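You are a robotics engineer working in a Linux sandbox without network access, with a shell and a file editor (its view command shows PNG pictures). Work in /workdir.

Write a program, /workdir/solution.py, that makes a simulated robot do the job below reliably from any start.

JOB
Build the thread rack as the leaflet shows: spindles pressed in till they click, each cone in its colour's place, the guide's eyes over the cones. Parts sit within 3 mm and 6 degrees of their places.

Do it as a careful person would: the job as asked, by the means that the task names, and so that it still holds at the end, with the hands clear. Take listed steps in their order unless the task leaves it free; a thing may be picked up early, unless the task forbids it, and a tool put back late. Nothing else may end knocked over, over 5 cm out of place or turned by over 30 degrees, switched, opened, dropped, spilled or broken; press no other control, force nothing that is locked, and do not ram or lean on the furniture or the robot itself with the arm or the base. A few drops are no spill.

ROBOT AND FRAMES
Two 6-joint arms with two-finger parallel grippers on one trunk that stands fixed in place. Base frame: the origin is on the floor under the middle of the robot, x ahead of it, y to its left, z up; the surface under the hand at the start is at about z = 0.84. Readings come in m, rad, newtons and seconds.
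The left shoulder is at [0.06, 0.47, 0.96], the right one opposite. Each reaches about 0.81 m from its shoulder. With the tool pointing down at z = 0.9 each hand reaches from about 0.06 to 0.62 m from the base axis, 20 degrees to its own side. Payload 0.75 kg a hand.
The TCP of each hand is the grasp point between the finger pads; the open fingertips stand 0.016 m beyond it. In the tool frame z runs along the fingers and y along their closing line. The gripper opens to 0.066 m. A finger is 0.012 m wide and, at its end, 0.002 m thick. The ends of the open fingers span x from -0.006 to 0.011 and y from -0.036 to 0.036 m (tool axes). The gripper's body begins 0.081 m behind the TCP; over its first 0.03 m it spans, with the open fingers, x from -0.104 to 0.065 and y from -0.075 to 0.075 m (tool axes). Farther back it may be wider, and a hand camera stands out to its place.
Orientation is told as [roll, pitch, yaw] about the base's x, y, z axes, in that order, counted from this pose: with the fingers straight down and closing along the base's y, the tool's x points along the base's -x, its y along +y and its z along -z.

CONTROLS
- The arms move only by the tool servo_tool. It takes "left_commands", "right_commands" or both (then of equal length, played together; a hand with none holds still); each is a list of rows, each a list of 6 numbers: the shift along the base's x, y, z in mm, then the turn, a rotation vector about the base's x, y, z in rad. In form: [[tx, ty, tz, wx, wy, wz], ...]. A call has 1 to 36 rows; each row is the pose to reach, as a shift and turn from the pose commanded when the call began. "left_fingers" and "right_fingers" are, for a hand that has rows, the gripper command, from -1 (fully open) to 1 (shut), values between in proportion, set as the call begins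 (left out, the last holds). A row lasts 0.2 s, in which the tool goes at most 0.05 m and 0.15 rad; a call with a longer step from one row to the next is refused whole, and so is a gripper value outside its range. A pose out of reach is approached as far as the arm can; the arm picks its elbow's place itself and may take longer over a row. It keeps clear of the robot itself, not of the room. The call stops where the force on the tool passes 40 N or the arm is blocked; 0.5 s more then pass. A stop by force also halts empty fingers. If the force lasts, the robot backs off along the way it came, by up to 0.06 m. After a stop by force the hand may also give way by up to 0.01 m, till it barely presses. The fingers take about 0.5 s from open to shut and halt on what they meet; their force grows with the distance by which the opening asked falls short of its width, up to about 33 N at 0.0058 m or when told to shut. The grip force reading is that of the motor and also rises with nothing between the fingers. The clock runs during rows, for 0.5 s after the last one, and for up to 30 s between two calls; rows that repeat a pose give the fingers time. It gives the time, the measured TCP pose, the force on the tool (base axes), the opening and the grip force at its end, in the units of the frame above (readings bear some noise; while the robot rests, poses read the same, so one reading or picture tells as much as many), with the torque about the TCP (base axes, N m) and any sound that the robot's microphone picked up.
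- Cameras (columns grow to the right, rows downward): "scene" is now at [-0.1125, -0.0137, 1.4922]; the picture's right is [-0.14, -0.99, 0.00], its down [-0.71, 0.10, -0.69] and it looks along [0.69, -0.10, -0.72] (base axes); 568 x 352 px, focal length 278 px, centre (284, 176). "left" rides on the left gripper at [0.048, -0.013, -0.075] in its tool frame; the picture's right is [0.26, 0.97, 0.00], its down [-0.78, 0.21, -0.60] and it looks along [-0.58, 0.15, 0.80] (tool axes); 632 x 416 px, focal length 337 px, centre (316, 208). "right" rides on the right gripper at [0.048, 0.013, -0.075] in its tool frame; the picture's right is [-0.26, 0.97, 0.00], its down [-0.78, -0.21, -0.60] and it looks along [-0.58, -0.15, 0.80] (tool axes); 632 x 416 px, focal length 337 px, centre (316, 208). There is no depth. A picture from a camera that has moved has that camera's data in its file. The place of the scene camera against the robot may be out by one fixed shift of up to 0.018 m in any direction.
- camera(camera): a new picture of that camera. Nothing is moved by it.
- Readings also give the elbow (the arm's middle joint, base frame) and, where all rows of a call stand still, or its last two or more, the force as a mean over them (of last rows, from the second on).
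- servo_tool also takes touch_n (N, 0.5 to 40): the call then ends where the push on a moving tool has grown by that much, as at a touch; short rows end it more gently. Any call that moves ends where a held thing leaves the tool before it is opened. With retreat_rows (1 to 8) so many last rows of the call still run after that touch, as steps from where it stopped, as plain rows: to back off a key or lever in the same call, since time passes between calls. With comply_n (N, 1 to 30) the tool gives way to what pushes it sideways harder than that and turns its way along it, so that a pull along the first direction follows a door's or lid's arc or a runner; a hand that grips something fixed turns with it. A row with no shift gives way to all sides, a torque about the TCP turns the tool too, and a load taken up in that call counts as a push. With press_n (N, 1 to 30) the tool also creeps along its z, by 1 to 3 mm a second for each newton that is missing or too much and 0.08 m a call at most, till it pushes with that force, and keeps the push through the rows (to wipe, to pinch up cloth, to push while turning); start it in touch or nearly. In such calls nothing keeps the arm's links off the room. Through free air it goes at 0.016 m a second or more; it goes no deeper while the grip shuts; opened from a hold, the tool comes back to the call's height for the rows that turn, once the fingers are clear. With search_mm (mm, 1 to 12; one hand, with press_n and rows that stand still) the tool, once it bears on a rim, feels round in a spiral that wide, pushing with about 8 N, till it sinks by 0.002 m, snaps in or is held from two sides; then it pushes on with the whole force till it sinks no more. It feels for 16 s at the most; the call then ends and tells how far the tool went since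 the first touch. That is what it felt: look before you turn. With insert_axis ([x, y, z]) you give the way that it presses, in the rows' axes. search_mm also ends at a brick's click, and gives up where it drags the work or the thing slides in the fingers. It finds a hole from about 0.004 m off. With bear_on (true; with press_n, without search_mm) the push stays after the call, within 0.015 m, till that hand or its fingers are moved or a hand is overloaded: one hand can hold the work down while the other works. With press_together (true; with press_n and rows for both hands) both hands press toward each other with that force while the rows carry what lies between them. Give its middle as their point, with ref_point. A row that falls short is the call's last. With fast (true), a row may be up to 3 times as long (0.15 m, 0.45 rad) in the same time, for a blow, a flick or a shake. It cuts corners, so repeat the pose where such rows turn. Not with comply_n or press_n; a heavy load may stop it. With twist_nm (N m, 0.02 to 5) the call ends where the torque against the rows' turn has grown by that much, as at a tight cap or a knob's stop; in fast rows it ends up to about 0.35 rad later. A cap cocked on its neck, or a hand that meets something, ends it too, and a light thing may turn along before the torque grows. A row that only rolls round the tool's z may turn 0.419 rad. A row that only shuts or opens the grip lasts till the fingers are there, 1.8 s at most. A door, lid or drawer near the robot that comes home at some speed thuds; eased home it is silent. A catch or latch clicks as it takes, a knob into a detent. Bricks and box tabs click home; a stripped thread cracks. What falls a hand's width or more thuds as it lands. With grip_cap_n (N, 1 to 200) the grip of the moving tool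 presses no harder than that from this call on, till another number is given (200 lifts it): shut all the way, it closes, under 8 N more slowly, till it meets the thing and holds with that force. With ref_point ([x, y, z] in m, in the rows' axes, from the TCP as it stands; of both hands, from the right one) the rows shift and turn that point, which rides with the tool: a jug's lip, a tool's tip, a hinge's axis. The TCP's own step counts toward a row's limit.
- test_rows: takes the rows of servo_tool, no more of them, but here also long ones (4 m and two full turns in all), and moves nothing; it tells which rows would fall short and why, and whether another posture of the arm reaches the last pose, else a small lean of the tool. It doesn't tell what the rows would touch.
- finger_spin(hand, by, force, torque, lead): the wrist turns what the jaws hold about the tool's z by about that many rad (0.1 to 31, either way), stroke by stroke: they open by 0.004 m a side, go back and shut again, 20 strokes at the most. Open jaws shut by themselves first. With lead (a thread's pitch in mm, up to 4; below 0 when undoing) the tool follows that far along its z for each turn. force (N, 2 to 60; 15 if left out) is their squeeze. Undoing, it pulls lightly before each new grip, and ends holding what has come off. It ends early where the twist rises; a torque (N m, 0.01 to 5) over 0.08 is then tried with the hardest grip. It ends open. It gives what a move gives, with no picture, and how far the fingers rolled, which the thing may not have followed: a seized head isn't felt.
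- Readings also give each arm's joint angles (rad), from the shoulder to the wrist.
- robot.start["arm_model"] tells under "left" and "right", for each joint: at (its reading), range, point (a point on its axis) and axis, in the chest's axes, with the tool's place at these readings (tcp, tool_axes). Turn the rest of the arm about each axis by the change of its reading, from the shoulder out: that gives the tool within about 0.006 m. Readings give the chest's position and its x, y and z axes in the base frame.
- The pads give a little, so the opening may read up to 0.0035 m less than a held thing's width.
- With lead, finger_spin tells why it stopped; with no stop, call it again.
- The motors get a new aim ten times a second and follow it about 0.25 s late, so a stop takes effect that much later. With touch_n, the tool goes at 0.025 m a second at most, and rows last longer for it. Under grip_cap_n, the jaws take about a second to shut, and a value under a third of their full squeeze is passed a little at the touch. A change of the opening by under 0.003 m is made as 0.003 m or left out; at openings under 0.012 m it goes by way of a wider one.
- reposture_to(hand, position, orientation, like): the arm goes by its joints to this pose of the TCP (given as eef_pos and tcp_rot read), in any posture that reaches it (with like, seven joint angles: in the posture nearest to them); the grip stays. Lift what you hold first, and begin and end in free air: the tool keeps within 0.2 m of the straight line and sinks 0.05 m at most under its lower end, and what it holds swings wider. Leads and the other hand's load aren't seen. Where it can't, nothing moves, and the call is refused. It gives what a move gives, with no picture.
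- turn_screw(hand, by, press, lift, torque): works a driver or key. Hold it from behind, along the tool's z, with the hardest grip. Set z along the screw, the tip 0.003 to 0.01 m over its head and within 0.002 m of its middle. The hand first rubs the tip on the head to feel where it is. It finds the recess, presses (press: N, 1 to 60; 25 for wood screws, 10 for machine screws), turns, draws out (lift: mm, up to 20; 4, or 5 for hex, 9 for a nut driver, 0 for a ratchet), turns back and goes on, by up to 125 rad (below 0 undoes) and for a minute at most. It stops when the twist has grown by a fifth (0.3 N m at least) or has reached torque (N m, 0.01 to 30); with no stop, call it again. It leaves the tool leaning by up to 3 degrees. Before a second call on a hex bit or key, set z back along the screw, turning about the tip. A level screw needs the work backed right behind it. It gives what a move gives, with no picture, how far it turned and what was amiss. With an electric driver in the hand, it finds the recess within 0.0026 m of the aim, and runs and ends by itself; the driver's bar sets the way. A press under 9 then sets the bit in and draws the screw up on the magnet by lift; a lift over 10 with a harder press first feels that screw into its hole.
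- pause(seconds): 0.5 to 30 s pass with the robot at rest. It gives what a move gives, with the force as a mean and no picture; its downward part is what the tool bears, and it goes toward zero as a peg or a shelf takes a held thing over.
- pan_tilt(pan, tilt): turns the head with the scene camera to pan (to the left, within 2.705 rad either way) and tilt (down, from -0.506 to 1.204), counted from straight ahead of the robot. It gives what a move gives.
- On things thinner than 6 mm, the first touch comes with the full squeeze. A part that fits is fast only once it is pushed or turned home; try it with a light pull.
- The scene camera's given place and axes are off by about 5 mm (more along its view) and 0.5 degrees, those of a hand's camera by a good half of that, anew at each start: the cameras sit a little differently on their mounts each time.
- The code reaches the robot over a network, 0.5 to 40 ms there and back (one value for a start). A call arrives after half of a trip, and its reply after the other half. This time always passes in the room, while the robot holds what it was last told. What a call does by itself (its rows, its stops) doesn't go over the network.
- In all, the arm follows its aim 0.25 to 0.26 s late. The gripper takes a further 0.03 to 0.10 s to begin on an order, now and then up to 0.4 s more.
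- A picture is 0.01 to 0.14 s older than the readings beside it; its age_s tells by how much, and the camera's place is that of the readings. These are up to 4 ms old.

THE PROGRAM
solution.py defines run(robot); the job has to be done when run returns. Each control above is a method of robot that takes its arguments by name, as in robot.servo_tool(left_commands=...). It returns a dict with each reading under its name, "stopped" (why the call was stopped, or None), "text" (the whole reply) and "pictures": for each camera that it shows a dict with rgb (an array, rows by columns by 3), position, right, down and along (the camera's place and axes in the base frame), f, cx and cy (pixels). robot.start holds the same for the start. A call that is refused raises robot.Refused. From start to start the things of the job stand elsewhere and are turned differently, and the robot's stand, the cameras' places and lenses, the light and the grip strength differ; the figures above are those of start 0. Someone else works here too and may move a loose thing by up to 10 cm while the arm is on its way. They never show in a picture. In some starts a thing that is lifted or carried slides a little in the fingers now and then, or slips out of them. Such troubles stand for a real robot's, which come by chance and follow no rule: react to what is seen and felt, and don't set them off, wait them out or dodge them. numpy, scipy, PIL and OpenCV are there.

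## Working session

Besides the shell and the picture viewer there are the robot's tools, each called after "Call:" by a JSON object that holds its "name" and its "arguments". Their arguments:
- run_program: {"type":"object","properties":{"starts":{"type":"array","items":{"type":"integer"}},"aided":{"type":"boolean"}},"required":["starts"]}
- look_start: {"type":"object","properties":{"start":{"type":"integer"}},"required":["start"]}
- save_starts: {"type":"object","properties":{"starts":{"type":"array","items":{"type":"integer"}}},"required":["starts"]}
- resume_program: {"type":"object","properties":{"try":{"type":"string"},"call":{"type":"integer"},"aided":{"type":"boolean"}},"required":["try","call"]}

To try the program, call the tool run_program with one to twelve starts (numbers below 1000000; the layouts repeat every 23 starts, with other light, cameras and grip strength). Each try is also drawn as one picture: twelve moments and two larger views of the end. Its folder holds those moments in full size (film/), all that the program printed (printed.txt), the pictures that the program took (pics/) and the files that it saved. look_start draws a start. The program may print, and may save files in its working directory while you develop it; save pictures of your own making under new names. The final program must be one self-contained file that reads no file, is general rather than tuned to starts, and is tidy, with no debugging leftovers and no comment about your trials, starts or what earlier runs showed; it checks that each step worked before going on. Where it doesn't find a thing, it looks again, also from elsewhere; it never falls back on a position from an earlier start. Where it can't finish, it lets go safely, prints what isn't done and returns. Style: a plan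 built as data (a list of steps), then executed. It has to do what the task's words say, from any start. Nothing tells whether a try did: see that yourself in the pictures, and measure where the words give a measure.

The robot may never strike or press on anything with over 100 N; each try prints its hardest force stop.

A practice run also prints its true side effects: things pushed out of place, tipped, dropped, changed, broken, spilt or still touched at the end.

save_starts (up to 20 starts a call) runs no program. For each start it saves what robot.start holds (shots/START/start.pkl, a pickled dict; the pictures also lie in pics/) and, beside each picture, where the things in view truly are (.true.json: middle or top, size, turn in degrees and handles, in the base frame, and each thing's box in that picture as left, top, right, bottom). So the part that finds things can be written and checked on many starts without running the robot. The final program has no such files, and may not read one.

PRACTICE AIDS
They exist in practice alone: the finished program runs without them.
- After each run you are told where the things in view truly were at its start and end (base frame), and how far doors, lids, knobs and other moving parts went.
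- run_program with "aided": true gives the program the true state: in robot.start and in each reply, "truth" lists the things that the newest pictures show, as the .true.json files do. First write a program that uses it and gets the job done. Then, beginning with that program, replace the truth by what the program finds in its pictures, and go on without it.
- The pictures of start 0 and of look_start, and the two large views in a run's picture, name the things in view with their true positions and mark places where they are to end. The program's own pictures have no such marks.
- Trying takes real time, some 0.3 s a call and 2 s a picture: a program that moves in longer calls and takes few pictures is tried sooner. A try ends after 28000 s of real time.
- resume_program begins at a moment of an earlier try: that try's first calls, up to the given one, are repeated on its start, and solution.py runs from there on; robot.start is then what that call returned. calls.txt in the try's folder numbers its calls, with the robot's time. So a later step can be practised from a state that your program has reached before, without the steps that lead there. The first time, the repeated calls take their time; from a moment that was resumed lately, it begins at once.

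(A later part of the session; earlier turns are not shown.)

```bash
cd /workdir && cat src/f_arm.py src/g_cell.py
```

```text
# ---------------------------------------------------------------------------
# An arm: its calibration, and moves that allow for the softness and friction of its joints
# ---------------------------------------------------------------------------
class Trouble(Exception):
    """A step did not go as meant."""


JOINT_SIGNS = {"left": np.array([-1, 1, 1, -1, 1, -1]), "right": np.ones(6)}
JOINT_OFFSET_DOUBT = np.full(6, 0.025)
JOINT_SAG_DOUBT = np.array([0, 0.004, 0.005, 0.03, 0.03, 0.03])
JOINT_PLAY_DOUBT = np.array([0, 0, 0, 0.008, 0.008, 0.008])
NEARBY_DOUBT = doubts(0.7, 0.25)
SAG = np.array([0, 0.0036, 0.0033, 0.018, 0.014, 0.0])
FRICTION = np.array([0.005, 0.004, 0.004, 0.005, 0.005, 0.005])
LOAD_FRICTION = np.array([0, 0.0018, 0.0018, 0, 0, 0])
SOFTNESS = np.array([0.0036, 0.0036, 0.0033, 0.018, 0.014, 0.014])


class Arm(Body):
    """Its pose is where the tool truly is; q are the joint angles as read."""
    known = True

    def __init__(self, robot, belief, name):
        super().__init__(belief, name)
        self.robot, self.side = robot, SIDES[name]
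        self.shoulder = SHOULDER * [1, self.side, 1]
        self.errors = belief.add(np.r_[JOINT_OFFSET_DOUBT, JOINT_SAG_DOUBT, JOINT_PLAY_DOUBT])
        belief.fade(self.part, 0, np.diag(NEARBY_DOUBT ** 2))
        self.fingers = {side: Body(belief, "finger", FINGERS[side], 1.0 * MM) for side in (1, -1)}
        self.q = self.planned = self.aim = self.held = self.grip = self.partner = self.way_out = None
        self.trim, self.heard, self.pose_key, self.last_pose = np.zeros(3), "", None, None
        self.read(robot.start)
        self.camera = Body(belief, name)
        self.camera.put(self.pose @ camera_mount(self.side), doubts((2, 2, 3.5), 0.35), self)

    # -- calibration --
    def error_terms(self, q):
        load = weight_torques(self.shoulder, q)
        return np.stack([np.ones_like(load), load, np.tanh(load / 0.05)], -2)

    def bend(self, q):
        return (self.error_terms(q) * self.belief.value[self.errors].reshape(3, 6)).sum(-2)

    def tool(self, q):
        return links(self.shoulder, q + self.bend(q))[0] @ small_move(self.belief.value[self.part])

    def angles_for(self, poses):
        true = joint_angles(self.shoulder, np.asarray(poses) @ inverse(small_move(self.belief.value[self.part])))
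        return true - self.bend(true - self.bend(true))

    @property
    def pose(self):
        key = (self.q.tobytes(), self.belief.value[self.part.start:self.errors.stop].tobytes())
        if key != self.pose_key:
            self.pose_key, self.last_pose = key, self.tool(self.q)
        return self.last_pose

    def sway(self):
        out = np.zeros((6, len(self.belief.value)))
        twists = joint_twists(self.shoulder, self.q + self.bend(self.q))
        out[:, self.errors] = np.tile(twists.T, 3) * self.error_terms(self.q).ravel()
        out[:, self.part] = adjoint(self.pose)
        return out

    def jolt_doubt(self):
        return doubts(2.5, 0.6), None

    def read(self, reply):
        """Takes over the readings of a reply."""
        rotation = Rotation.from_euler("xyz", reply[self.name + "_tcp_rot"]).as_matrix() @ TOOL_DOWN
        q = joint_angles(self.shoulder, pose(reply[self.name + "_eef_pos"], rotation))
        if self.q is not None:
            self.belief.fade(self.part, math.exp(-norm(q - self.q) / 0.8 - 0.003), np.diag(NEARBY_DOUBT ** 2))
        self.q, self.width, self.force = q, reply[self.name + "_gripper_width"], np.array(reply[self.name + "_force"])
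        for side, finger in self.fingers.items():
            finger.put(self.pose @ pose((0, side * self.width / 2, 0)), doubts((0.1, 0.3, 0.1), 0.2), self)

    def solids(self, q=None, width=None):
        """(shape, pose) of the palm, the camera's case, the limbs and, last, the two fingers."""
        q, width = self.q if q is None else q, self.width if width is None else width
        tool, _, points = links(self.shoulder, q + self.bend(q))
        return ([(PALM, tool), (CAMERA_CASES[self.side], tool)]
                + [(ball, pose(at)) for ball, at in zip(LIMB_BALLS, LIMB_WEIGHTS @ points)]
                + [(FINGERS[side], tool @ pose((0, side * width / 2, 0))) for side in (1, -1)])

    # -- moves --
    def take_reply(self, reply):
        self.read(reply)
        self.partner.read(reply)
        self.heard += str(reply.get("heard") or "")
        return reply

    def lead(self, q, way):
        """How far a joint's aim must lie beyond q for it to stay (way 0) or to move (way 1 or -1)."""
        load = weight_torques(self.shoulder, q)
        return -SAG * load + way * (FRICTION + LOAD_FRICTION * np.abs(load))

    def reset_aim(self):
        """Makes the aim known again after a call that left it open. The tool must be in free air."""
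        aim = self.q + self.lead(self.q, 0)
        tool = links(self.shoulder, aim)[0]
        angles = Rotation.from_matrix(tool[:3, :3] @ TOOL_DOWN).as_euler("xyz")
        self.take_reply(self.robot.reposture_to(
            hand=self.name, position=tool[:3, 3].tolist(), orientation=angles.tolist(),
            like=np.insert(aim * JOINT_SIGNS[self.name], 2, 0).tolist()))
        self.aim, self.planned = tool, self.q

    def send(self, aims, opening=None):
        """Plays tool poses as rows, in as many calls as they need."""
        poses = [self.aim]
        for aim in aims:
            step = gap(poses[-1], aim)
            poses += between(poses[-1], aim, int(max(norm(step[:3]) / 0.048, norm(step[3:]) / 0.125)) + 1)
        fingers = {} if opening is None else {self.name + "_fingers": float(np.clip(1 - 2 * opening / WIDEST, -1, 1))}
        poses.pop(0)
        while poses:
            rows = np.array([gap(self.aim, p) for p in poses[:36]]) * [1000, 1000, 1000, 1, 1, 1]
            rows = rows[:np.argmax(np.r_[norm(rows[:, 3:]) > 1.6, True])]
            reply = self.take_reply(self.robot.servo_tool(**{self.name + "_commands": rows.tolist()}, **fingers))
            if reply["stopped"]:
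                self.aim, self.planned = links(self.shoulder, self.q)[0], self.q
                raise Trouble(f"the {self.name} arm was stopped: {reply['stopped']}")
            if "out of reach" in reply["text"]:
                self.aim, self.planned = links(self.shoulder, self.q + self.lead(self.q, 0))[0], self.q
                raise Trouble(f"the {self.name} arm fell short")
            self.aim, poses = poses[len(rows) - 1], poses[len(rows):]

    def follow(self, path, opening=None):
        """Goes through closely spaced joint angles without looking at the readings on the way."""
        ways = np.tanh(np.diff(path, axis=0, prepend=[self.q]) / 0.002)
        self.send(links(self.shoulder, path + self.lead(path, ways))[0], opening)
        self.planned, self.trim = path[-1], np.zeros(3)

    def slide(self, goal, opening=None):
        """Moves the tool along a straight line, slowly, in one go."""
        start = self.tool(self.planned)
        count = int(norm(gap(start, goal) * [1, 1, 1, 0.15, 0.15, 0.15]) / (8 * MM)) + 1
        self.follow(self.reachable(between(start, goal, count)), opening)

    def reachable(self, poses):
        q = self.angles_for(poses)
        if joint_room(q).min() < -0.04:
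            raise Trouble(f"the {self.name} arm does not reach")
        return q

    def step(self, goal):
        """One short move that also takes out what the last one missed. The waist would stick on a
        small turn and then jump, so the wrist makes up for it."""
        plan, aim = self.reachable(goal), moved(goal, self.trim)
        q, behind = self.angles_for(aim), (plan - self.q) * (LOAD_FRICTION > 0)
        way = np.tanh((plan - self.planned) / 0.001 + (behind - np.clip(behind, -0.003, 0.003)) / 0.003)
        off = q[0] - self.q[0]
        way[0] = 0.6 * np.sign(off) * (abs(off) > 0.006)
        if not way[0]:
            sideways = np.cross(UP, apply(aim, [0, 0, -HAND]) - self.shoulder)
            q = self.angles_for(moved(aim, 0, np.cross(aim[:3, Z], sideways) * off / HAND))
        self.send([links(self.shoulder, q + self.lead(q, way))[0]])
        self.planned, miss = plan, goal[:3, 3] - self.pose[:3, 3]
        if not way[0]:
            self.trim = np.clip(self.trim + 0.5 * miss, -5 * MM, 5 * MM)
        return miss

    def glide(self, goal, stride):
        """Moves the tool along a straight line in corrected steps. False if something holds it up."""
        start = self.tool(self.planned)
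        way = goal[:3, 3] - start[:3, 3]
        for target in between(start, goal, int(norm(way) / stride) + 1):
            lag = self.step(target) @ unit(way)
            if lag > 11 * MM or (lag > 4 * MM and self.force[Z] * unit(way)[Z] < -7):
                return False
        return True

    def settle(self, goal, play):
        """Takes out what is left of a miss; play is what may stay of it, along x, y and z."""
        for _ in range(3):
            if norm((goal[:3, 3] - self.pose[:3, 3]) / play) > 1:
                self.step(goal)

    def push(self, tool, point, force):
        """Bears straight down through a point, with the tool kept over this pose."""
        q = self.reachable(lifted(tool, self.pose[Z, 3] - tool[Z, 3]))
        torques = joint_twists(self.shoulder, q) @ np.r_[-force * UP, np.cross(point, -force * UP)]
        self.send([links(self.shoulder, q + self.lead(q, 0) + SOFTNESS * torques)[0]] * 2)
        self.planned, self.trim = self.q, np.zeros(3)

    def set_fingers(self, opening):
        self.send([self.aim] * 4, opening)

    @property
    def gripping(self):
        return self.width > (0.55 * self.grip.width - 1) * MM

    @property
    def clicked(self):
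        return self.heard.rfind("snap") > self.heard.rfind("pop")
# ---------------------------------------------------------------------------
# The work cell: what stands where, and how the arms get about in it
# ---------------------------------------------------------------------------
TRAVEL_ROOM = 22 * MM
PARKED = np.array([0.3, -0.5, 1.65])


class Thing(Body):
    """A thing on the table; depth is how far it must rise to come free of its parent."""

    def __init__(self, belief, name, kind):
        super().__init__(belief, name, kind.shape)
        self.kind, self.depth, self.mounted, self.may_move = kind, 0.0, False, kind.loose
        self.lost_at, self.seen_close, self.right_way_round = None, False, 0.0

    def put(self, where, deviations, parent=None, about=None):
        super().put(where, deviations, parent, about)
        self.shape = self.kind.shape
        if self.kind.soft and isinstance(parent, Arm):
            self.shape = Squashed(self.shape, self.offset[Y, :3], (parent.width + PADS_GIVE) / parent.grip.width / MM)

    def jolt_doubt(self):
        if isinstance(self.parent, Arm):
            return doubts((4, 1.5, 4), (2, 4, 2)), self.parent.pose
        if self.parent:
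            return doubts((1, 1, 3), (2, 2, 3)), None
        return doubts((5, 5, 0.5), (0.5, 0.5, 4)), pose(self.middle)


@functools.cache
def hand_skin(side, width):
    """Points all over a hand whose fingers stand this many millimetres apart."""
    finger = np.vstack([s.skin(spacing * MM) for s, spacing in zip(FINGERS[1].solids, (5, 11, 14))])
    finger[:, Y] += width * MM / 2
    body = [s.skin(14 * MM) for s in PALM.solids + CAMERA_CASES[side].solids]
    return np.vstack([finger, finger * [1, -1, 1], *body])


def clearance(arm, q, width, obstacles, load=None):
    """Least distance from the obstacles for each set of joint angles; load is (shape, pose in the tool)."""
    q = np.atleast_2d(q)
    tools, _, joints = links(arm.shoulder, q + arm.bend(q))
    skin = hand_skin(arm.side, round(width / MM))
    margins = np.minimum(0.07 * norm(skin[:, [X, Z]] - [0.004, 0.016]), 0.008)
    if load:
        skin = np.vstack([skin, apply(load[1], load[0].skin)])
        margins = np.pad(margins, (0, len(skin) - len(margins)))
    hand = skin @ np.swapaxes(tools[:, :3, :3], 1, 2) + tools[:, None, :3, 3]
    room = norm(hand[:, ::8, :2] - arm.shoulder[:2]).min(1) - 0.12
    limb_radii = np.array([ball.solids[0].r for ball in LIMB_BALLS[2:]]) + 0.008
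    for points, sizes in ((hand, margins), (LIMB_WEIGHTS[2:] @ joints, limb_radii)):
        low, high = points.min(1), points.max(1)
        for shape, where in obstacles:
            corners, rim = apply(where, shape.corners), 0.03 + sizes.max()
            box = corners.min(0) - rim, corners.max(0) + rim
            near = np.flatnonzero(((high > box[0]) & (low < box[1])).all(1))
            i, k = np.nonzero(((points[near] > box[0]) & (points[near] < box[1])).all(2))
            if len(i):
                np.minimum.at(room, near[i], shape.distance(apply(inverse(where), points[near[i], k])) - sizes[k])
    return np.minimum(room, 0.03)


def joint_path(arm, corners):
    """Joint angles, a row apart, along straight legs, slow at both ends."""
    fine = np.vstack([corners[:1]] + [np.linspace(a, b, 41)[1:] for a, b in zip(corners, corners[1:])])
    places = links(arm.shoulder, fine)[0][:, :3, 3]
    reach, spin = (0.026, 0.09) if arm.held else (0.034, 0.115)
    rows = np.maximum(norm(np.diff(places, axis=0)) / reach, norm(np.diff(fine, axis=0)) / spin)
    rows = np.r_[0, np.cumsum(rows + 1e-9)]
    ramp = np.arange(1, int(rows[-1]) + 5)
    pace = np.cumsum(np.minimum(1, np.minimum(ramp, ramp[::-1]) / 4))
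    return np.array([np.interp(pace / pace[-1] * rows[-1], rows, joint) for joint in fine.T]).T


class Cell:
    """The arms and the things, and free ways among them."""

    def __init__(self, robot):
        self.robot, self.belief = robot, Belief()
        self.arms = [Arm(robot, self.belief, name) for name in SIDES]
        self.arms[0].partner, self.arms[1].partner = self.arms[::-1]
        self.things, self.furniture = [], [(DECK, pose()), (TABLE_TOP, pose((0.4, 0, BOARD_TOP)))]
        self.board = self.add("board", Kind(BOARD, floor=True))
        self.dice = np.random.default_rng(0)

    def add(self, name, kind):
        self.things.append(Thing(self.belief, name, kind))
        return self.things[-1]

    @property
    def located(self):
        return [thing for thing in self.things if thing.known]

    @property
    def placed(self):
        """The located things, and the missing ones at their likeliest places."""
        return [thing for thing in self.things if thing.offset is not None]

    def obstacles(self, *without):
        return self.furniture + [(thing.shape, thing.pose) for thing in self.placed if thing not in without]

    def detours(self, arm, start, goal):
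        """Sets of joint angles to pass through on a way, the plainest first."""
        def raised(q, height, back=0.0):
            return np.clip(arm.angles_for(lifted(backed(arm.tool(q), back), height)), LOWEST, HIGHEST)

        def nudged(q):
            return raised(q, *self.dice.uniform(0, 0.05, 2) * self.dice.integers(0, 2, 2))

        def drawn_back(q, angle):
            return np.clip(q + [0, -angle, 0.6 * angle, 0, 0, 0], LOWEST, HIGHEST)

        yield []
        for height in (0.03, 0.07, 0.12, 0.2):
            yield [raised((start + goal) / 2, height)]
            yield [raised(start, height), raised(goal, height)]
            yield [drawn_back(start, 3 * height), drawn_back(goal, 3 * height)]
        for _ in range(60):
            vias = [drawn_back(raised(q, self.dice.uniform(0, 0.1)), self.dice.uniform(0, 0.8)) for q in (start, goal)]
            vias = [np.clip(q + self.dice.normal(0, 0.12, 6), LOWEST, HIGHEST) for q in vias]
            yield [nudged(start), *vias, nudged(goal)]

    def route(self, arm, goal, width):
        """A path with room to spare all the way, failing that the roomiest one that is free, or None."""
        obstacles = self.obstacles(arm.held) + arm.partner.solids()
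        load = arm.held and (arm.held.shape, inverse(arm.pose) @ arm.held.pose)
        ends = clearance(arm, [arm.q, goal], width, obstacles, load)
        if ends[1] < -1 * MM:
            return None
        best, most = None, 0.0
        for vias in self.detours(arm, arm.q, goal):
            path = joint_path(arm, [arm.q, *vias, goal])
            places = links(arm.shoulder, np.vstack([arm.q, path]))[0][:, :3, 3]
            gone = np.cumsum(norm(np.diff(places, axis=0)))
            needed = np.minimum(TRAVEL_ROOM, np.minimum(ends[0] + 0.15 * gone, ends[1] + 0.15 * (gone[-1] - gone)))
            room = clearance(arm, path, width, obstacles, load) + 2.5 * MM
            if (room > needed).all():
                return path
            spare = np.min((room - np.minimum(needed, 9 * MM))[room <= needed])
            if spare > most:
                best, most = path, spare
        return best

    def travel(self, arm, goal, opening=None):
        """Takes an arm to these joint angles, after the other arm has made way if need be."""
        width = max(arm.width, opening or 0)
        path = self.route(arm, goal, width)
        if path is None and not arm.partner.held and self.park(arm.partner):
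            path = self.route(arm, goal, width)
        if path is None:
            raise Trouble(f"the {arm.name} arm has no free way")
        arm.follow(path, opening)

    def park(self, arm):
        """Draws an arm back to its own side. Tells whether it had to move."""
        goal = np.r_[PARKED * [arm.side, 1, 1], np.clip(arm.q[3], -0.6, 0.6), 1.0, arm.q[5]]
        if norm(goal[:3] - arm.q[:3]) < 0.1:
            return False
        path = self.route(arm, np.clip(goal, LOWEST, HIGHEST), arm.width)
        if path is None:
            raise Trouble(f"the {arm.name} arm has no free way back")
        arm.follow(path)
        return True

    def make_way(self, arm, q, width):
        """Parks the other arm if it is idle and near where this one is about to work."""
        if not arm.partner.held and clearance(arm, q, width, arm.partner.solids()).min() < 20 * MM:
            self.park(arm.partner)
```

```bash
cd /workdir && cat src/h_lookout.py
```

```text
# ---------------------------------------------------------------------------
# Looking round the cell, and finding things in it
# ---------------------------------------------------------------------------
FOUND_RATINGS = (0.65, 0.45)
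SEARCH_AREA = np.array([[0.2, -0.85], [0.8, 0.65]])
SWEEP = [(x, y) for y in (0, 200, -200, 420, -420) for x in (-80, 130)]
GRID = 2 * MM
MAT_SPOTS = np.array(list(itertools.product(range(-135, 136, 18), range(-345, 346, 23), [0]))) * MM
RESTING_DOUBT = doubts((8, 8, 0.3), (0.3, 0.3, 10))
TIPPED_DOUBT = doubts((8, 8, 4), (12, 12, 10))
PERCHED_DOUBT = doubts(9, 12)
PERCHES = (8 * MM, 18 * MM)
SLID_DOUBT = doubts((3, 0.5, 3), (2, 4, 2))


class Lookout(Cell):
    """Keeps the belief up to what the three cameras show."""

    def __init__(self, robot):
        super().__init__(robot)
        self.head = Body(self.belief, "scene")
        self.fingers = [finger for arm in self.arms for finger in arm.fingers.values()]
        self.disproved, self.casts = [], {}

    def blockers(self, view, *without):
        """All that may hide things in a view, as (shape, pose, margin)."""
        limbs = [(*solid, 8 * MM) for arm in self.arms if arm is not view.arm for solid in arm.solids()[:-2]]
        return limbs + [(b.shape, b.pose, b.rim) for b in self.located + self.fingers if b not in without]

    def unhidden(self, view, points, *without):
        """Which of these points a view shows."""
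        shown, eye = view.shows(view.project(points)), view.camera.pose[:3, 3]
        for shape, where, margin in self.blockers(view, *without):
            back = inverse(where)
            shown[shown] = ~shape.hides(apply(back, points[shown]), apply(back, eye), margin + 2 * MM)
        return shown

    def balance(self, view):
        """Takes the colour cast out of a picture, going by the mat."""
        points = apply(self.board.pose, MAT_SPOTS)
        columns, rows = view.project(points[self.unhidden(view, points, self.board)]).round().astype(int).T
        if len(rows) >= 30:
            self.casts[view.camera] = np.median(view.tints[rows, columns], 0) - MAT_TINT
        view.tints -= self.casts.get(view.camera, 0)

    def snapshot(self, arm):
        camera = arm.camera if arm else self.head
        picture = self.robot.camera(camera=camera.name)["pictures"][camera.name]
        if camera.offset is None:
            axes = Rotation.from_matrix(np.c_[picture["right"], picture["down"], picture["along"]]).as_matrix()
            camera.put(pose(picture["position"], axes), doubts(10, 0.5))
        return View(picture, camera, arm)

    def study(self, view, bodies, fresh=()):
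        """Fits bodies to a picture; view.sights tells how well each was seen."""
        view.sights.update(Observation(view, bodies, self.blockers(view, *bodies)).refine(fresh))

    def look(self, arm=None):
        """Takes a picture with a hand's camera or, with no arm, the head's, and brings the belief up to it."""
        view = self.snapshot(arm)
        self.study(view, self.placed + (self.fingers if arm else []))
        self.balance(view)
        loose = [thing for thing in self.placed if thing.kind.loose and not thing.mounted
                 and thing.parent not in self.arms]
        doubted = [thing for thing in loose if thing.known and view.misses(thing, 0.6) and view.sees(thing)]
        for thing in loose:
            back_in_sight = view.sees(thing, 0.6) and not self.is_phantom(view, thing.kind, thing.middle)
            thing.missing = view.misses(thing, 0.6) or (thing.missing and not back_in_sight)
            if arm and thing.missing and thing.parent and view.shows(view.project(thing.middle)):
                self.seek_above(view, thing)
            if thing.missing and thing.lost_at is None:
                thing.lost_at = thing.middle
        self.disproved += [(thing.kind, thing.middle) for thing in loose if arm and view.misses(thing)]
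        self.seek(view)
        for thing in doubted:
            thing.missing = False
        for thing in self.located if arm else ():
            thing.seen_close |= view.sees(thing, 0.6)
            if thing in loose and view.sees(thing) and not thing.kind.stances and lean(thing.pose) > 45 * DEG:
                self.compare_ends(view, thing)
        return view

    def compare_ends(self, view, thing):
        """Takes a lying rod to be the other way round once the pictures, most of all the close ones, speak for it."""
        other_way = thing.pose @ pose(2 * thing.shape.middle, rot(X, math.pi))
        this, other = (self.try_guess(view, thing, where, PERCHED_DOUBT / 4)[0] for where in (thing.pose, other_way))
        thing.right_way_round += (this - other) / norm(thing.middle - view.camera.pose[:3, 3]) ** 2
        if thing.right_way_round < 0:
            thing.right_way_round *= -1
            thing.put(other_way, PERCHED_DOUBT / 3, about=pose(thing.middle))
            self.study(view, [thing], [thing])

    def vantage(self, arm, points, distances, steepness, obstacles):
        """Joint angles from which a hand's camera sees most of these points, at about this angle from above."""
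        target, mount = points.mean(0), inverse(arm.pose) @ arm.camera.pose
        outward = heading(target - arm.shoulder)
        tools = []
        for distance, aside, tilt in itertools.product(distances, range(-75, 76, 15), range(5, 111, 10)):
            axes = grip_axes(outward + aside * DEG, tilt * DEG)
            tools.append(pose(target - axes @ apply(mount, unit([0, -0.22, 1]) * distance), axes))
        tools = np.array(tools)
        q = arm.angles_for(tools)
        tools, q = tools[joint_room(q) > 0.05], q[joint_room(q) > 0.05]
        eyes = tools @ mount
        sight = target - eyes[:, :3, 3]
        cost = (np.abs(np.arccos(-unit(sight)[:, Z]) - steepness) + 4 * np.abs(norm(sight) - distances[0])
                + 0.08 * norm(q - arm.q))
        best = []
        for batch in np.array_split(np.argsort(cost), 4):
            if len(best) < 20 and len(batch):
                room = clearance(arm, q[batch], WIDEST, obstacles)
                cost[batch] += 100 * np.maximum(TRAVEL_ROOM - 2 * MM - room, 0)
                best = sorted([*best, *batch[room > 12 * MM]], key=cost.__getitem__)[:30]
        for i in best:
            local = apply(inverse(eyes[i]), points)
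            hidden = (np.abs(local[:, :2]) > local[:, 2:] * [0.88, 0.56]).any(1)
            for shape, where in obstacles + arm.solids(q[i], WIDEST)[-2:]:
                back = inverse(where)
                hidden |= shape.hides(apply(back, points), apply(back, eyes[i, :3, 3]), 0)
            cost[i] += 3 * hidden.mean()
        return q[min(best, key=cost.__getitem__)] if best else None

    def inspect(self, arm, spot, steepness=0.2):
        """Looks at a spot with a hand's camera. Returns the view, or None if the hand cannot get there."""
        q = self.vantage(arm, np.atleast_2d(spot), (0.3, 0.24, 0.36), steepness, self.obstacles())
        if q is None:
            return None
        self.make_way(arm, q, WIDEST)
        path = self.route(arm, q, WIDEST)
        if path is None:
            return None
        arm.follow(path, WIDEST)
        return self.look(arm)

    def find_board(self, view):
        """Locates the board by its mat."""
        xs, ys = (np.arange(*ends, 4 * MM) for ends in SEARCH_AREA.T)
        ground = np.dstack([*np.meshgrid(xs, ys, indexing="ij"), np.full((len(xs), len(ys)), BOARD_TOP)])
        for tint in MAT_IN_ANY_LIGHT:
            mat = cv2.remap(view.likeness(tint), view.project(ground).astype(np.float32), None, cv2.INTER_LINEAR) > 0.2
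            labels, count = ndimage.label(ndimage.binary_opening(ndimage.binary_closing(mat, None, 2), None, 2))
            for label in range(1, count + 1):
                centre, sides, angle = cv2.minAreaRect((ground[labels == label, :2] / MM).astype(np.float32))
                if norm(np.sort(sides) * MM - 2 * BOARD_HALF) < 0.06:
                    yaw = wrap(angle * DEG + (sides[0] > sides[1]) * math.pi / 2, math.pi)
                    where = pose([*np.array(centre) * MM, BOARD_TOP], rot(Z, yaw))
                    self.board.put(where, doubts((50, 50, 0.2), (0.05, 0.05, 3)))
                    return True
        return False

    def resting(self, shape, rotation, spot):
        """How a shape rests with its middle over a spot, perhaps tipped over an edge, and the doubts of that pose."""
        points, height, deviations = (shape.skin - shape.middle) @ rotation.T, TABLE, RESTING_DOUBT
        for floor in self.located:
            if floor.kind.floor and floor.shape is not shape:
                far_corner, back = floor.shape.solids[0].corners.max(0), inverse(floor.pose)
                top = floor.pose[Z, 3] + far_corner[Z]
                low = np.vstack([np.zeros(3), points[points[:, Z] <= points[:, Z].min() + abs(top - height)]])
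                outside = (np.abs(apply(back, low + [*spot[:2], top])) - far_corner)[:, :2].max(1)
                if outside[0] < 0:
                    height = top
                elif outside.min() < -2 * MM:
                    outward = -unit(low[outside < 0].mean(0) * [1, 1, 0])
                    span = (low @ outward).max() - (low[outside < 0] @ outward).max()
                    tip = turn(np.cross(UP, outward) * math.atan2(top - height, span))
                    rotation, points = tip @ rotation, points @ tip.T
                if outside[0] > -8 * MM and outside.min() < 6 * MM:
                    deviations = TIPPED_DOUBT
        return pose([*spot[:2], height - points[:, Z].min()] - rotation @ shape.middle, rotation), deviations

    def ground(self, view, kind):
        """The pixels of a grid over the area of a kind, and whether the view shows each spot unhidden."""
        xs, ys = (np.arange(*ends, GRID) for ends in kind.area.T)
        height = kind.anchor[Z] if kind.stances else kind.girth / 2
        points = apply(self.board.pose, np.dstack([*np.meshgrid(xs, ys), np.full((len(ys), len(xs)), height)]))
        coarse = points[::2, ::2]
        shown = self.unhidden(view, coarse.reshape(-1, 3), *[thing for thing in self.things if thing.kind.floor])
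        shown = shown.reshape(coarse.shape[:2]).repeat(2, 0).repeat(2, 1)
        return view.project(points).astype(np.float32), shown[:len(ys), :len(xs)]

    def seeds(self, view, kind):
        """(pixel, stances, worth) where a thing of this kind may be: its colour is there, or a rod stands out."""
        pixels, shown = self.ground(view, kind)
        size = kind.girth / GRID
        if kind.stances:
            likeness = cv2.remap(view.likeness(kind.tint), pixels, None, cv2.INTER_LINEAR) * shown
            blobs = cv2.GaussianBlur(likeness, (0, 0), size / 4) - 0.6 * cv2.GaussianBlur(likeness, (0, 0), size)
            return [(pixels[spot], kind.stances, 1.0) for spot in peaks(blobs, 0.08, size, 9)]
        scores, headings = rod_scores(cv2.remap(view.rgb, pixels, None, cv2.INTER_LINEAR), shown,
                                      kind.shape.height / GRID, size)
        headings = (headings + heading(self.board.pose[:3, X])) / DEG
        return [(pixels[spot], turned(90, [headings[spot]]), min(1, scores[spot] / 0.42))
                for spot in peaks(scores, 0.25, 3 * size, 6)]

    def guesses(self, view, kind):
        """(rating, pose, doubts, worth of the seed) for a thing of this kind at each seed, the best first."""
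        shape, found = kind.shape, []
        own_fingers = [(*solid, 1 * MM) for solid in view.arm.solids()[-2:]] if view.arm else []

        def placed(pixel, rotation):
            height = BOARD_TOP + kind.anchor[Z] * abs(rotation[Z, Z])
            for _ in range(3):
                middle = view.point_at(pixel, height) + rotation @ (shape.middle - kind.anchor)
                where, deviations = self.resting(shape, rotation, middle)
                height = apply(where, kind.anchor)[Z]
            return where, deviations

        def slid(pixel, rotation, repeats):
            before, _ = placed(pixel, rotation)
            pixels, normals, depth, _ = view.lay_out(view.trace(shape, before, own_fingers), before)
            if len(pixels) < 12:
                return 0.0, before, RESTING_DOUBT
            reach = int(0.7 * view.focal * min(shape.size, 2 * kind.girth) / depth.mean()) + 2
            score, shift = view.slide(pixels, normals, reach)[0]
            where, deviations = placed(pixel + shift, rotation)
            if repeats and norm(gap(before, where)[3:]) > 4 * DEG:
                return slid(pixel + shift, rotation, repeats - 1)
            return score * kind.plausibility(view, where), where, deviations

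        for seed, stances, worth in self.seeds(view, kind):
            rated = sorted((slid(seed, rotation, 1) for rotation in stances), key=lambda guess: -guess[0])
            found += [(score * worth, where, deviations, worth) for score, where, deviations in rated[:3] if score > 0]
        return sorted(found, key=lambda guess: -guess[0])

    def try_guess(self, view, thing, where, deviations, holder=None, reaches=NEAR_REACHES):
        """Fits a thing from a guessed pose and rates the fit; the belief is left as it was."""
        kept = self.belief.value.copy(), self.belief.cov.copy(), dict(vars(thing))
        blockers = self.blockers(view, thing)
        self.belief.cov[:] = 0
        thing.put(where, deviations, holder, holder.pose if holder else pose(apply(where, thing.shape.middle)))
        support, count = Observation(view, [thing], blockers).refine([thing], reaches)[thing]
        where = thing.pose
        self.belief.value, self.belief.cov, thing.__dict__ = kept
        return support * min(1, count / 25), where

    def is_phantom(self, view, kind, middle):
        """Whether the head sees a thing where a hand's camera has found none."""
        return not view.arm and any(kind is other and norm(middle - spot) < 20 * MM for other, spot in self.disproved)

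    def credibility(self, view, kind, where):
        """What a fit's rating is worth: by its colour, by how much of it shows, and by whether it can be there."""
        shape, middle = kind.shape, apply(where, kind.shape.middle)
        body = apply(where, np.vstack([shape.skin, kind.anchor]))
        if min(other.shape.distance(apply(inverse(other.pose), body)).min() for other in self.located) < -4.5 * MM:
            return 0.0
        taken = any(other.kind is kind and norm(other.middle - middle) < 0.7 * kind.girth for other in self.located)
        if taken or body[:, Z].min() < TABLE - 4 * MM or self.is_phantom(view, kind, middle):
            return 0.0
        shown, whole = (len(view.trace(shape, where, blockers).points) for blockers in (self.blockers(view), []))
        return kind.plausibility(view, where) * min(1.0, 0.45 + 0.7 * shown / max(whole, 1))

    def improve(self, view, thing, support, where):
        """Tries poses near a middling fit, since the thing may be perched on something."""
        middle = pose(thing.shape.middle)
        for _ in range(8):
            if 0.35 < support < 0.8:
                guess = where @ middle @ small_move(self.dice.normal(0, PERCHED_DOUBT / 2)) @ inverse(middle)
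                tried = self.try_guess(view, thing, guess, PERCHED_DOUBT, reaches=WIDE_REACHES)
                support, where = max((support, where), tried, key=lambda fit: fit[0])
        return support, where

    def candidates(self, view, lost):
        """(rating, pose, doubts) of fits for lost things of one kind, the best first. They are likelier near
        where they were lost. A hand's camera also tries them perched on something."""
        def nearness(where):
            middle = apply(where, thing.shape.middle)
            distances = [0 if t.lost_at is None else norm((middle - t.lost_at)[:2]) for t in lost]
            return np.interp(min(distances), [0.12, 0.25], [1, 0.8 if thing.kind.tint else 0.6])

        def rated(support, where, deviations, worth):
            rating = support * worth * nearness(where) * self.credibility(view, thing.kind, where)
            return rating, where, deviations, support, worth

        found, thing = [], lost[0]
        may_perch = view.arm and thing.kind.grips
        guesses = sorted(self.guesses(view, thing.kind), key=lambda guess: -guess[0] * nearness(guess[1]))
        for _, guess, deviations, worth in guesses[:2 * len(lost) + 3]:
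            support, where = self.try_guess(view, thing, guess, deviations)
            found.append(rated(support, where, deviations, worth))
            sight = view.camera.pose[:3, 3] - apply(guess, thing.shape.middle)
            for height in PERCHES if may_perch and support < 0.75 else ():
                perched = moved(guess, sight * height / sight[Z])
                support, where = self.try_guess(view, thing, perched, PERCHED_DOUBT, reaches=WIDE_REACHES)
                found.append(rated(support - 0.1, where, PERCHED_DOUBT, worth))
        for rating, where, _, support, worth in sorted(found, key=lambda fit: -fit[0])[:2] if may_perch else ():
            if rating > 0.3:
                support, where = self.improve(view, thing, support, where)
                found.append(rated(support - 0.1, where, PERCHED_DOUBT, worth))
        return [fit[:3] for fit in sorted(found, key=lambda fit: -fit[0])]

    def seek(self, view):
        """Seeks all lost things in a picture, first the plain ones, which may hide part of the others."""
        kinds = dict.fromkeys(thing.kind for thing in self.things if thing.kind.loose)
        for needed, kind in itertools.product(FOUND_RATINGS, kinds):
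            lost = [thing for thing in self.things if thing.kind is kind and not thing.known and not thing.mounted]
            for rating, where, deviations in self.candidates(view, lost) if lost else ():
                if not lost or rating < needed or not self.credibility(view, kind, where):
                    continue
                middle = apply(where, kind.shape.middle)
                thing = min(lost, key=lambda t: 0.2 if t.offset is None else norm(t.middle - middle))
                if not view.sees(thing) or rating > view.sights[thing][0] * kind.plausibility(view, thing.pose) + 0.08:
                    lost.remove(thing)
                    thing.put(where, deviations * [4, 4, 1, 1, 1, 1], about=pose(middle))
                    thing.seen_close, thing.right_way_round = False, 0.0
                    self.study(view, [thing], [thing])

    def seek_above(self, view, thing):
        """Finds a thing that is not in its seat because it has stuck on the way down."""
        tried = [self.try_guess(view, thing, lifted(thing.pose, height), PERCHED_DOUBT, reaches=WIDE_REACHES)
                 for height in np.arange(0, thing.depth + 10 * MM, 5 * MM)]
        best = sorted(tried, key=lambda fit: -fit[0])[:3]
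        support, where = max((self.improve(view, thing, *fit) for fit in best), key=lambda fit: fit[0])
        if support > 0.7 and norm((apply(where, thing.shape.middle) - thing.middle)[:2]) < 12 * MM:
            thing.depth = max(0.0, thing.depth - where[Z, 3] + thing.pose[Z, 3])
            thing.put(where, PERCHED_DOUBT / 2, thing.parent, pose(apply(where, thing.shape.middle)))
            self.study(view, [thing], [thing])

    def swung_poses(self, view, arm, start):
        """(score, pose) for the thing in a hand, swung about the line on which the fingers close."""
        thing, blockers, plane = arm.held, self.blockers(view, arm.held), arm.pose[:3, [X, Z]]
        for angle in range(-30, 31, 3):
            where = arm.pose @ pose(rotation=rot(Y, angle * DEG)) @ inverse(arm.pose) @ start
            pixels, normals, _, rates = view.lay_out(view.trace(thing.shape, where, blockers), where)
            if len(pixels) >= 12:
                slopes = rates[..., :3].mean(0) @ plane
                for score, shift in view.slide(pixels, normals, 45, 1)[:2]:
                    slid = plane @ np.linalg.solve(slopes.T @ slopes + 600 ** 2 * np.eye(2), slopes.T @ shift)
                    yield score - 4 * norm(slid), moved(where, slid)

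    def sunk_poses(self, view, arm, start):
        """(score, pose) for the thing in a hand, slid along its own axis."""
        thing, blockers = arm.held, self.blockers(view, arm.held)
        poses, scores = [start @ pose(UP * height) for height in np.arange(-45, 30, 1.0) * MM], []
        for where in poses:
            pixels, normals, _, _ = view.lay_out(view.trace(thing.shape, where, blockers), where)
            offsets, clear = view.nearest_edges(pixels, normals, 3) if len(pixels) else (0, 0)
            scores.append(np.sum(clear * np.exp(-0.5 * (offsets / 2.5) ** 2) - 0.4))
        return [(scores[i], poses[i]) for i in np.flatnonzero(scores == ndimage.maximum_filter1d(scores, 5))]

    def refit_held(self, view, arm, gripped):
        """Finds a thing anew that may have slid or swung in the fingers from this pose in the tool's axes."""
        def evidence(where):
            trace = view.trace(thing.shape, where, self.blockers(view, thing))
            return (view.support(trace, where) - 0.4) * min(len(trace.points), 150)

        thing = arm.held
        for poses, needed in ((self.sunk_poses, 0.65), (self.swung_poses, 0.65), (self.sunk_poses, 0.9)):
            if view.misses(thing, needed):
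                start = arm.pose @ gripped if needed < 0.9 else thing.pose
                guesses = sorted(poses(view, arm, start), key=lambda guess: -guess[0])[:4]
                tried = [self.try_guess(view, thing, where, SLID_DOUBT, arm, WIDE_REACHES) for _, where in guesses]
                support, where = max(tried, key=lambda fit: evidence(fit[1]), default=(0, None))
                if support > max(0.45, view.sights[thing][0] + 0.03) and evidence(where) > evidence(thing.pose) + 6:
                    thing.put(where, SLID_DOUBT, arm, arm.pose)
                    self.study(view, [thing], [thing])

    def turn_head(self, pan, tilt):
        self.robot.pan_tilt(pan=pan, tilt=tilt)
        self.head.offset = None

    def inspect_in_turn(self, sights, enough):
        """Looks at one (spot, steepness) after another with the nearest hand that gets there, till it is enough."""
        for spot, steepness in sights:
            for arm in sorted(self.arms, key=lambda arm: norm(spot - arm.shoulder)):
                if enough():
                    return
                if not arm.held and self.inspect(arm, spot, steepness):
                    break

    def search(self, things):
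        """Looks for lost things from one place after another, till one of them is found."""
        for arm in self.arms:
            self.park(arm)
        self.look()
        sights = list(itertools.product([t.lost_at for t in things if t.lost_at is not None], (0.2, 0.6)))
        sights += [(apply(self.board.pose, np.array([x, y, 20]) * MM), 0.3) for x, y in SWEEP]
        self.inspect_in_turn(sights, lambda: any(thing.known for thing in things))

    def make_sure_of(self, thing):
        """Finds a thing, and has a hand's camera bear out what only the head has seen."""
        for _ in range(2):
            if not thing.known:
                self.search([thing])
            if thing.known:
                self.inspect_in_turn([(thing.middle, 0.2), (thing.middle, 0.6)],
                                     lambda: thing.seen_close or not thing.known)
            if thing.known or thing.offset is None:
                return
```

```bash
cd /workdir && cat src/i_kinds.py src/j_planner.py
```

```text
# ---------------------------------------------------------------------------
# The kinds of things: how they look, rest and are gripped
# ---------------------------------------------------------------------------
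TIP_MIDDLE = 4.5
LOWER_TIP, UPPER_TIP = (-0.5, 15.4), (9.5, 16.3)


@dataclasses.dataclass(frozen=True)
class Grip:
    """A way to grip a thing, in mm and degrees: the point `pinch` (x, z) of the tool goes to the thing's `spot`.
    A grip that `gives` serves to pass the thing to the other hand. The fingers `dip` lower, if the ground lets them."""
    spot: tuple
    pinch: tuple
    tilts: range
    best_tilt: float
    width: float
    opening: float
    gives: bool = False
    azimuth: float = 0
    cost: float = 0
    dip: float = 0


@dataclasses.dataclass(frozen=True)
class Hold:
    """The tool's pose in a thing's own axes."""
    pose: np.ndarray
    grip: Grip
    cost: float


@dataclasses.dataclass(frozen=True, eq=False)
class Kind:
    """A kind of thing. It is sought in its `area` of the board by the `tint` of its `coloured` solids, in any of its
    `stances`, or else as a lying rod. It may be set down in its `rests`. Others may stand on a `floor`."""
    shape: Shape
    grips: tuple = ()
    symmetry: int = 36
    tint: Tint = None
    girth: float = 0.0
    stances: tuple = ()
    rests: tuple = ()
    coloured: slice = dataclasses.field(default_factory=lambda: slice(None))
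    area: np.ndarray = dataclasses.field(default_factory=lambda: TABLE_AREA)
    floor: bool = False
    soft: bool = False

    @property
    def loose(self):
        return bool(self.stances or self.grips)

    def anchor(self):
        return np.vstack([solid.corners for solid in self.shape.solids[self.coloured]]).mean(0)

    def turns(self):
        """The turns about its own z that leave the thing as it is."""
        return np.array([pose(rotation=rot(Z, 2 * math.pi * i / self.symmetry)) for i in range(self.symmetry)])

    def holds(self):
        holds = []
        for grip in self.grips:
            for tilt, camera_below in itertools.product(grip.tilts, (False, True)):
                axes = grip_axes(grip.azimuth * DEG, tilt * DEG) @ rot(Z, math.pi * camera_below)
                pinch = [2 * TIP_MIDDLE - grip.pinch[0] if camera_below else grip.pinch[0], 0, grip.pinch[1]]
                holds.append(Hold(pose((grip.spot - axes @ pinch) * MM, axes), grip,
                                  grip.cost + abs(tilt - grip.best_tilt) / 40 + 2.5 * camera_below))
        return holds

    def plausibility(self, view, where):
        if not self.tint:
            return 1.0
        return min(1, 1.6 * view.tinted(self, where)) * (1 if lean(where) < 45 * DEG else 0.85)


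def turned(tilt, headings):
    return tuple(rot(Z, a * DEG) @ rot(Y, tilt * DEG) for a in headings)


UPRIGHT = turned(0, [0])
ALL_ROUND = range(0, 360, 15)
BLACK = Tint((-0.06, 0.07, -0.4), (0.1, 0.1, 0.55))
GREY = Tint((-0.07, 0.06, 0.45), (0.07, 0.05, 0.35))
CREAM = Tint((-0.02, -0.04, 0.92), (0.1, 0.1, 0.25))
THREADS = {"red": Tint((0.93, 0.04, -0.2), (0.3, 0.2, 0.5)), "yellow": Tint((0.17, -0.85, 0.3), (0.2, 0.35, 0.6)),
           "blue": Tint((-0.34, 0.6, 0.0), (0.2, 0.2, 0.6))}

BASE_KIND = Kind(BASE, (), 1, CREAM, 0.11, turned(0, range(-48, 49, 6)), coloured=slice(1),
                 area=np.outer([-0.9, 0.9], BOARD_HALF), floor=True)
SPINDLE_KIND = Kind(SPINDLE, (Grip((0, 0, 36), (3.5, 5), range(25, 86, 5), 45, 10, 32),
                              Grip((0, 0, 54), (3.5, 5), range(25, 86, 5), 45, 10, 32, cost=0.8),
                              Grip((0, 0, 72), (3.5, 5), range(25, 86, 5), 45, 10, 32, cost=2),
                              Grip((3.5, 0, 38), UPPER_TIP, range(40, 86, 5), 60, 10, 28, cost=2)),
                    girth=0.01, rests=turned(90, range(0, 360, 90)))
PAD_KIND = Kind(PAD, (Grip((0, 0, 5.5), (1.5, 12), range(0, 51, 5), 25, 55.8, 66, dip=1.5),), 36, GREY, 0.05,
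                UPRIGHT, UPRIGHT, soft=True)
HOLDER_KIND = Kind(HOLDER, (Grip((0, 0, 21), (3, 9), range(0, 91, 6), 30, 33, 56),), 36, BLACK, 0.034,
                   UPRIGHT + turned(97, ALL_ROUND), UPRIGHT)
CONE_KINDS = {colour: Kind(CONE, (Grip((0, 0, 62), (3.5, 6), range(30, 91, 5), 50, 45, 66),), 36, tint, 0.045,
                           UPRIGHT + turned(95.7, ALL_ROUND), UPRIGHT, slice(1, 2)) for colour, tint in THREADS.items()}
MAST_KIND = Kind(MAST, tuple(Grip((x, 0, z), pinch, range(45, 96, 5), 70, 12, 34, gives=z < 150, cost=cost)
                             for z in (185, 170, 105, 90)
                             for x, pinch, cost in ((0, (3.5, 4), 0), (4.5, UPPER_TIP, 1))),
                 4, girth=0.012, rests=turned(90, range(0, 360, 90)))
GUIDE_KIND = Kind(GUIDE, (Grip((2, 0, 13.5), LOWER_TIP, range(20, 56, 5), 45, 21.4, 40),
                          Grip((3, 0, 16.5), LOWER_TIP, range(60, 96, 5), 70, 21.4, 40),
                          Grip((0, 45, 2.5), LOWER_TIP, range(5, 46, 10), 25, 9, 30, gives=True, azimuth=-90),
                          Grip((0, -45, 2.5), LOWER_TIP, range(5, 46, 10), 25, 9, 30, gives=True, azimuth=90)),
                  1, BLACK, 0.018, turned(0, range(-90, 91, 6)), turned(0, (-30, 0, 30)), slice(2))
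# ---------------------------------------------------------------------------
# Choosing arms and grips that take a thing from where it is to its seat
# ---------------------------------------------------------------------------
STANDOFF = 55 * MM
HOVER = 20 * MM
DETOUR_COST = 5.0
FAILURE_COST = 2.5


@dataclasses.dataclass(frozen=True)
class Seat:
    """A thing's place in the axes of its host, how far it slides down to it, how well it must be aimed,
    and the forces to press it home with. A host that `tips` may be left leaning in its own seat."""
    host: Thing
    offset: np.ndarray
    depth: float
    play: float
    forces: tuple = ()
    clicks: bool = False
    tips: bool = False

    @property
    def pose(self):
        return self.host.pose @ self.offset

    def off_plumb(self, thing):
        """The level shift that brings a thing to where this seat is when the host stands upright."""
        return ((self.host.parent.pose @ self.host.offset @ self.offset) - thing.pose)[:3, 3] * [1, 1, 0]


class Station:
    """A pose at which an arm grips or lets go of a thing, and what each hold costs there.
    The fingers may come close to the ground, but keep away from the other obstacles."""

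    def __init__(self, arm, kind, holds, where, rise, ground, others, failures):
        self.arm, self.holds, self.where, self.rise, self.others, self.known = arm, holds, where, rise, others, {}
        self.ground, self.slack = ground + [(kind.shape, where)], 1.0 if len(holds) == 1 else 0.0
        self.tools = tools = where @ kind.turns @ np.array([hold.pose for hold in holds])[:, None]
        self.q = q = arm.angles_for([tools, backed(tools, STANDOFF / 2.5), backed(tools, STANDOFF),
                                     pose(UP * rise) @ tools])
        room, sweep = joint_room(q).min(0), np.abs(q - q[0]).max((0, -1))
        self.costs = (6 * np.maximum(0.3 - room, 0) + 4 * np.abs(tools[..., Z, Y]) + sweep
                      + 0.25 * np.abs(q[0, ..., 3]) + 0.1 * np.abs(q[0, ..., 5]))
        for failed in failures:
            self.costs += FAILURE_COST * (norm(q[0] - failed) < 0.4)
        self.costs[(room < 0.05 - 0.06 * self.slack) | (sweep > 1.1 + 0.2 * self.slack)] = np.inf
        self.bounds = self.costs.min(1)

    def best(self, index):
        """Cost and tool pose of the best way round to use a hold."""
        if index not in self.known:
            usable = np.argsort(self.costs[index])[:max(1, np.isfinite(self.costs[index]).sum())]
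            q, opening = self.q[:, index, usable], self.holds[index].grip.opening * MM
            low = clearance(self.arm, q[:3].reshape(-1, 6), opening, self.ground).reshape(3, -1).min(0)
            room = clearance(self.arm, q.reshape(-1, 6), opening, self.others).reshape(4, -1).min(0)
            costs = self.costs[index, usable] + 200 * np.maximum(15 * MM - room, 0)
            costs += (1 - self.slack) * 500 * np.maximum(1 * MM - low, 0)
            costs[(low < -(1 + 4 * self.slack) * MM) | (room < (2 - 3 * self.slack) * MM)] = np.inf
            self.known[index] = costs.min(), self.tools[index, usable[costs.argmin()]]
        return self.known[index]


class InHand:
    """Stands for the station at which a thing was gripped, once it is in the hand."""
    bounds = np.zeros(1)

    def __init__(self, arm):
        self.arm, self.holds = arm, [Hold(inverse(arm.held.pose) @ arm.pose, arm.grip, 0.0)]

    def best(self, _):
        return 0.0, self.arm.pose


@dataclasses.dataclass
class Leg:
    """One arm carries a thing from one station to the next."""
    cost: float
    source: Station
    target: Station
    index: int

    @property
    def arm(self):
        return self.source.arm

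    @property
    def hold(self):
        return self.source.holds[self.index]

    @property
    def end(self):
        """The thing's pose at the target, turned as the hand will have it."""
        return self.target.best(self.index)[1] @ inverse(self.hold.pose)


def cheapest_leg(source, target, giving=(False,)):
    """The leg with the hold that suits both stations best."""
    own = np.array([hold.cost if hold.grip.gives in giving else np.inf for hold in source.holds])
    bounds, best = own + source.bounds + target.bounds, Leg(np.inf, source, target, 0)
    for index in np.argsort(bounds):
        if bounds[index] >= best.cost:
            break
        cost = own[index] + source.best(index)[0]
        if cost < best.cost and cost + target.best(index)[0] < best.cost:
            best = Leg(cost + target.best(index)[0], source, target, index)
    return best


def cost_of(legs):
    return sum(leg.cost for leg in legs) + DETOUR_COST * (len(legs) - 1)


def cheapest(legs):
    return min(legs, key=lambda leg: leg.cost)


class Planner(Lookout):
    """Weighs the ways to a seat: with one hand, from hand to hand, or by way of a free spot."""

    def __init__(self, robot):
        super().__init__(robot)
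        self.failures = {arm: [] for arm in self.arms}

    def station(self, arm, thing, where, rise, holds=None, extra=(), without=None):
        floors = [other for other in self.placed if other.kind.floor or other is thing.parent]
        ground = self.furniture[:2] + [(floor.shape, floor.pose) for floor in floors]
        others = self.obstacles(thing, without, *floors)[2:] + list(extra)
        return Station(arm, thing.kind, holds or thing.kind.holds, where, rise, ground, others, self.failures[arm])

    def sources(self, thing, without=None):
        """Where each arm would get a thing from."""
        if thing.parent in self.arms:
            return [InHand(thing.parent)]
        rise = HOVER + (thing.depth if thing.parent else 10 * MM)
        return [self.station(arm, thing, thing.pose, rise, without=without) for arm in self.arms]

    def leg_to(self, thing, sources, where, rise, giving=(False,)):
        return cheapest(cheapest_leg(source, self.station(source.arm, thing, where, rise, source.holds), giving)
                        for source in sources)

    def free_spots(self, thing, shunned=None):
        """Poses in which a thing could rest with room round it, well apart, those best in reach first."""
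        grid = np.array(list(itertools.product(range(-132, 121, 12), range(-516, 517, 12), [0]))) * MM
        spots, found, chosen = apply(self.board.pose, grid), [], []
        reach = np.max([norm(spots[:, :2] - arm.shoulder[:2]) for arm in self.arms], axis=0)
        for rotation in thing.kind.rests:
            skin = (thinned(thing.shape.skin, 12 * MM) - thing.shape.middle) @ rotation.T
            points = (spots[:, None] + skin - UP * skin[:, Z].min()).reshape(-1, 3)
            room = np.min([other.shape.distance(apply(inverse(other.pose), points)).reshape(len(spots), -1).min(1)
                           for other in self.placed if other not in (thing, self.board)], axis=0)
            on_mat = (np.abs(grid[:, None, :2] + skin[:, :2]) < BOARD_HALF).all(2)
            usable = (room > 7 * MM) & ((on_mat.mean(1) > 0.8) | ~on_mat.any(1) & (np.abs(grid[:, Y]) > 0.43))
            usable &= (grid[:, X] + skin[:, X].min() > TABLE_AREA[0, X] + 0.02)
            costs = reach + 3 * np.maximum(30 * MM - room, 0)
            if shunned is not None:
                costs += 3 * np.maximum(0.2 - norm(spots - shunned), 0)
            found += [(costs[i], spots[i], rotation) for i in np.flatnonzero(usable)]
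        for _, spot, rotation in sorted(found, key=lambda entry: entry[0]):
            apart = (15 + len(chosen)) * MM
            if all(norm(spot - other) > apart for other, turned in chosen if turned is rotation):
                chosen.append((spot, rotation))
        return [self.resting(thing.shape, rotation, spot)[0] for spot, rotation in chosen]

    def relays(self, thing, sources, targets):
        """Ways on which the thing is set down and gripped anew."""
        count = 0
        for spot in self.free_spots(thing):
            first = self.leg_to(thing, sources, spot, HOVER, (False, True))
            if first.cost < np.inf:
                middles = [self.station(arm, thing, spot, HOVER) for arm in self.arms]
                legs = [first, cheapest(map(cheapest_leg, middles, targets))]
                if thing.kind.grips[-1].gives and legs[1].cost > DETOUR_COST + 2:
                    legs = min([legs] + [[first] + way for way in self.handovers(thing, middles, targets)], key=cost_of)
                yield legs
                count += cost_of(legs) < np.inf
                if count == 5:
                    return

    def handovers(self, thing, sources, targets):
        """Ways on which one hand passes the thing to the other in the air."""
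        sources = [source for source in sources
                   if any(hold.grip.gives and source.bounds[i] < np.inf for i, hold in enumerate(source.holds))]
        for source, x, y, yaw in itertools.product(sources, (0.38, 0.46), (-0.06, 0.06), (-45, 0, 45)):
            meeting = pose((x, y, 1.06 - thing.shape.height / 2.5), rot(Z, yaw * DEG))
            first = self.leg_to(thing, [source], meeting, 0, (True,))
            if first.cost < np.inf:
                q = first.arm.angles_for(first.target.best(first.index)[1])
                yield [first, self.takeover(thing, first.arm, q, first.end, targets)]

    def takeover(self, thing, giver, q, where, targets):
        """The leg of the hand that takes a thing over from a giver whose joints stand at q."""
        taken = self.station(giver.partner, thing, where, 0, extra=giver.solids(q, 34 * MM))
        return cheapest_leg(taken, targets[self.arms.index(giver.partner)])

    def targets(self, thing, seat):
        return [self.station(arm, thing, seat.pose, seat.depth + HOVER) for arm in self.arms]

    def plan_legs(self, thing, seat, without=None):
        """The cheapest way to take a thing to its seat, if need be as though another thing were not there."""
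        sources = self.sources(thing, without)
        ways = [[self.leg_to(thing, sources, seat.pose, seat.depth + HOVER)]]
        for detours in (self.handovers, self.relays):
            if min(map(cost_of, ways)) > DETOUR_COST + (2 if len(ways) == 1 else 12):
                ways += detours(thing, sources, self.targets(thing, seat))
        return min(ways, key=cost_of)
```

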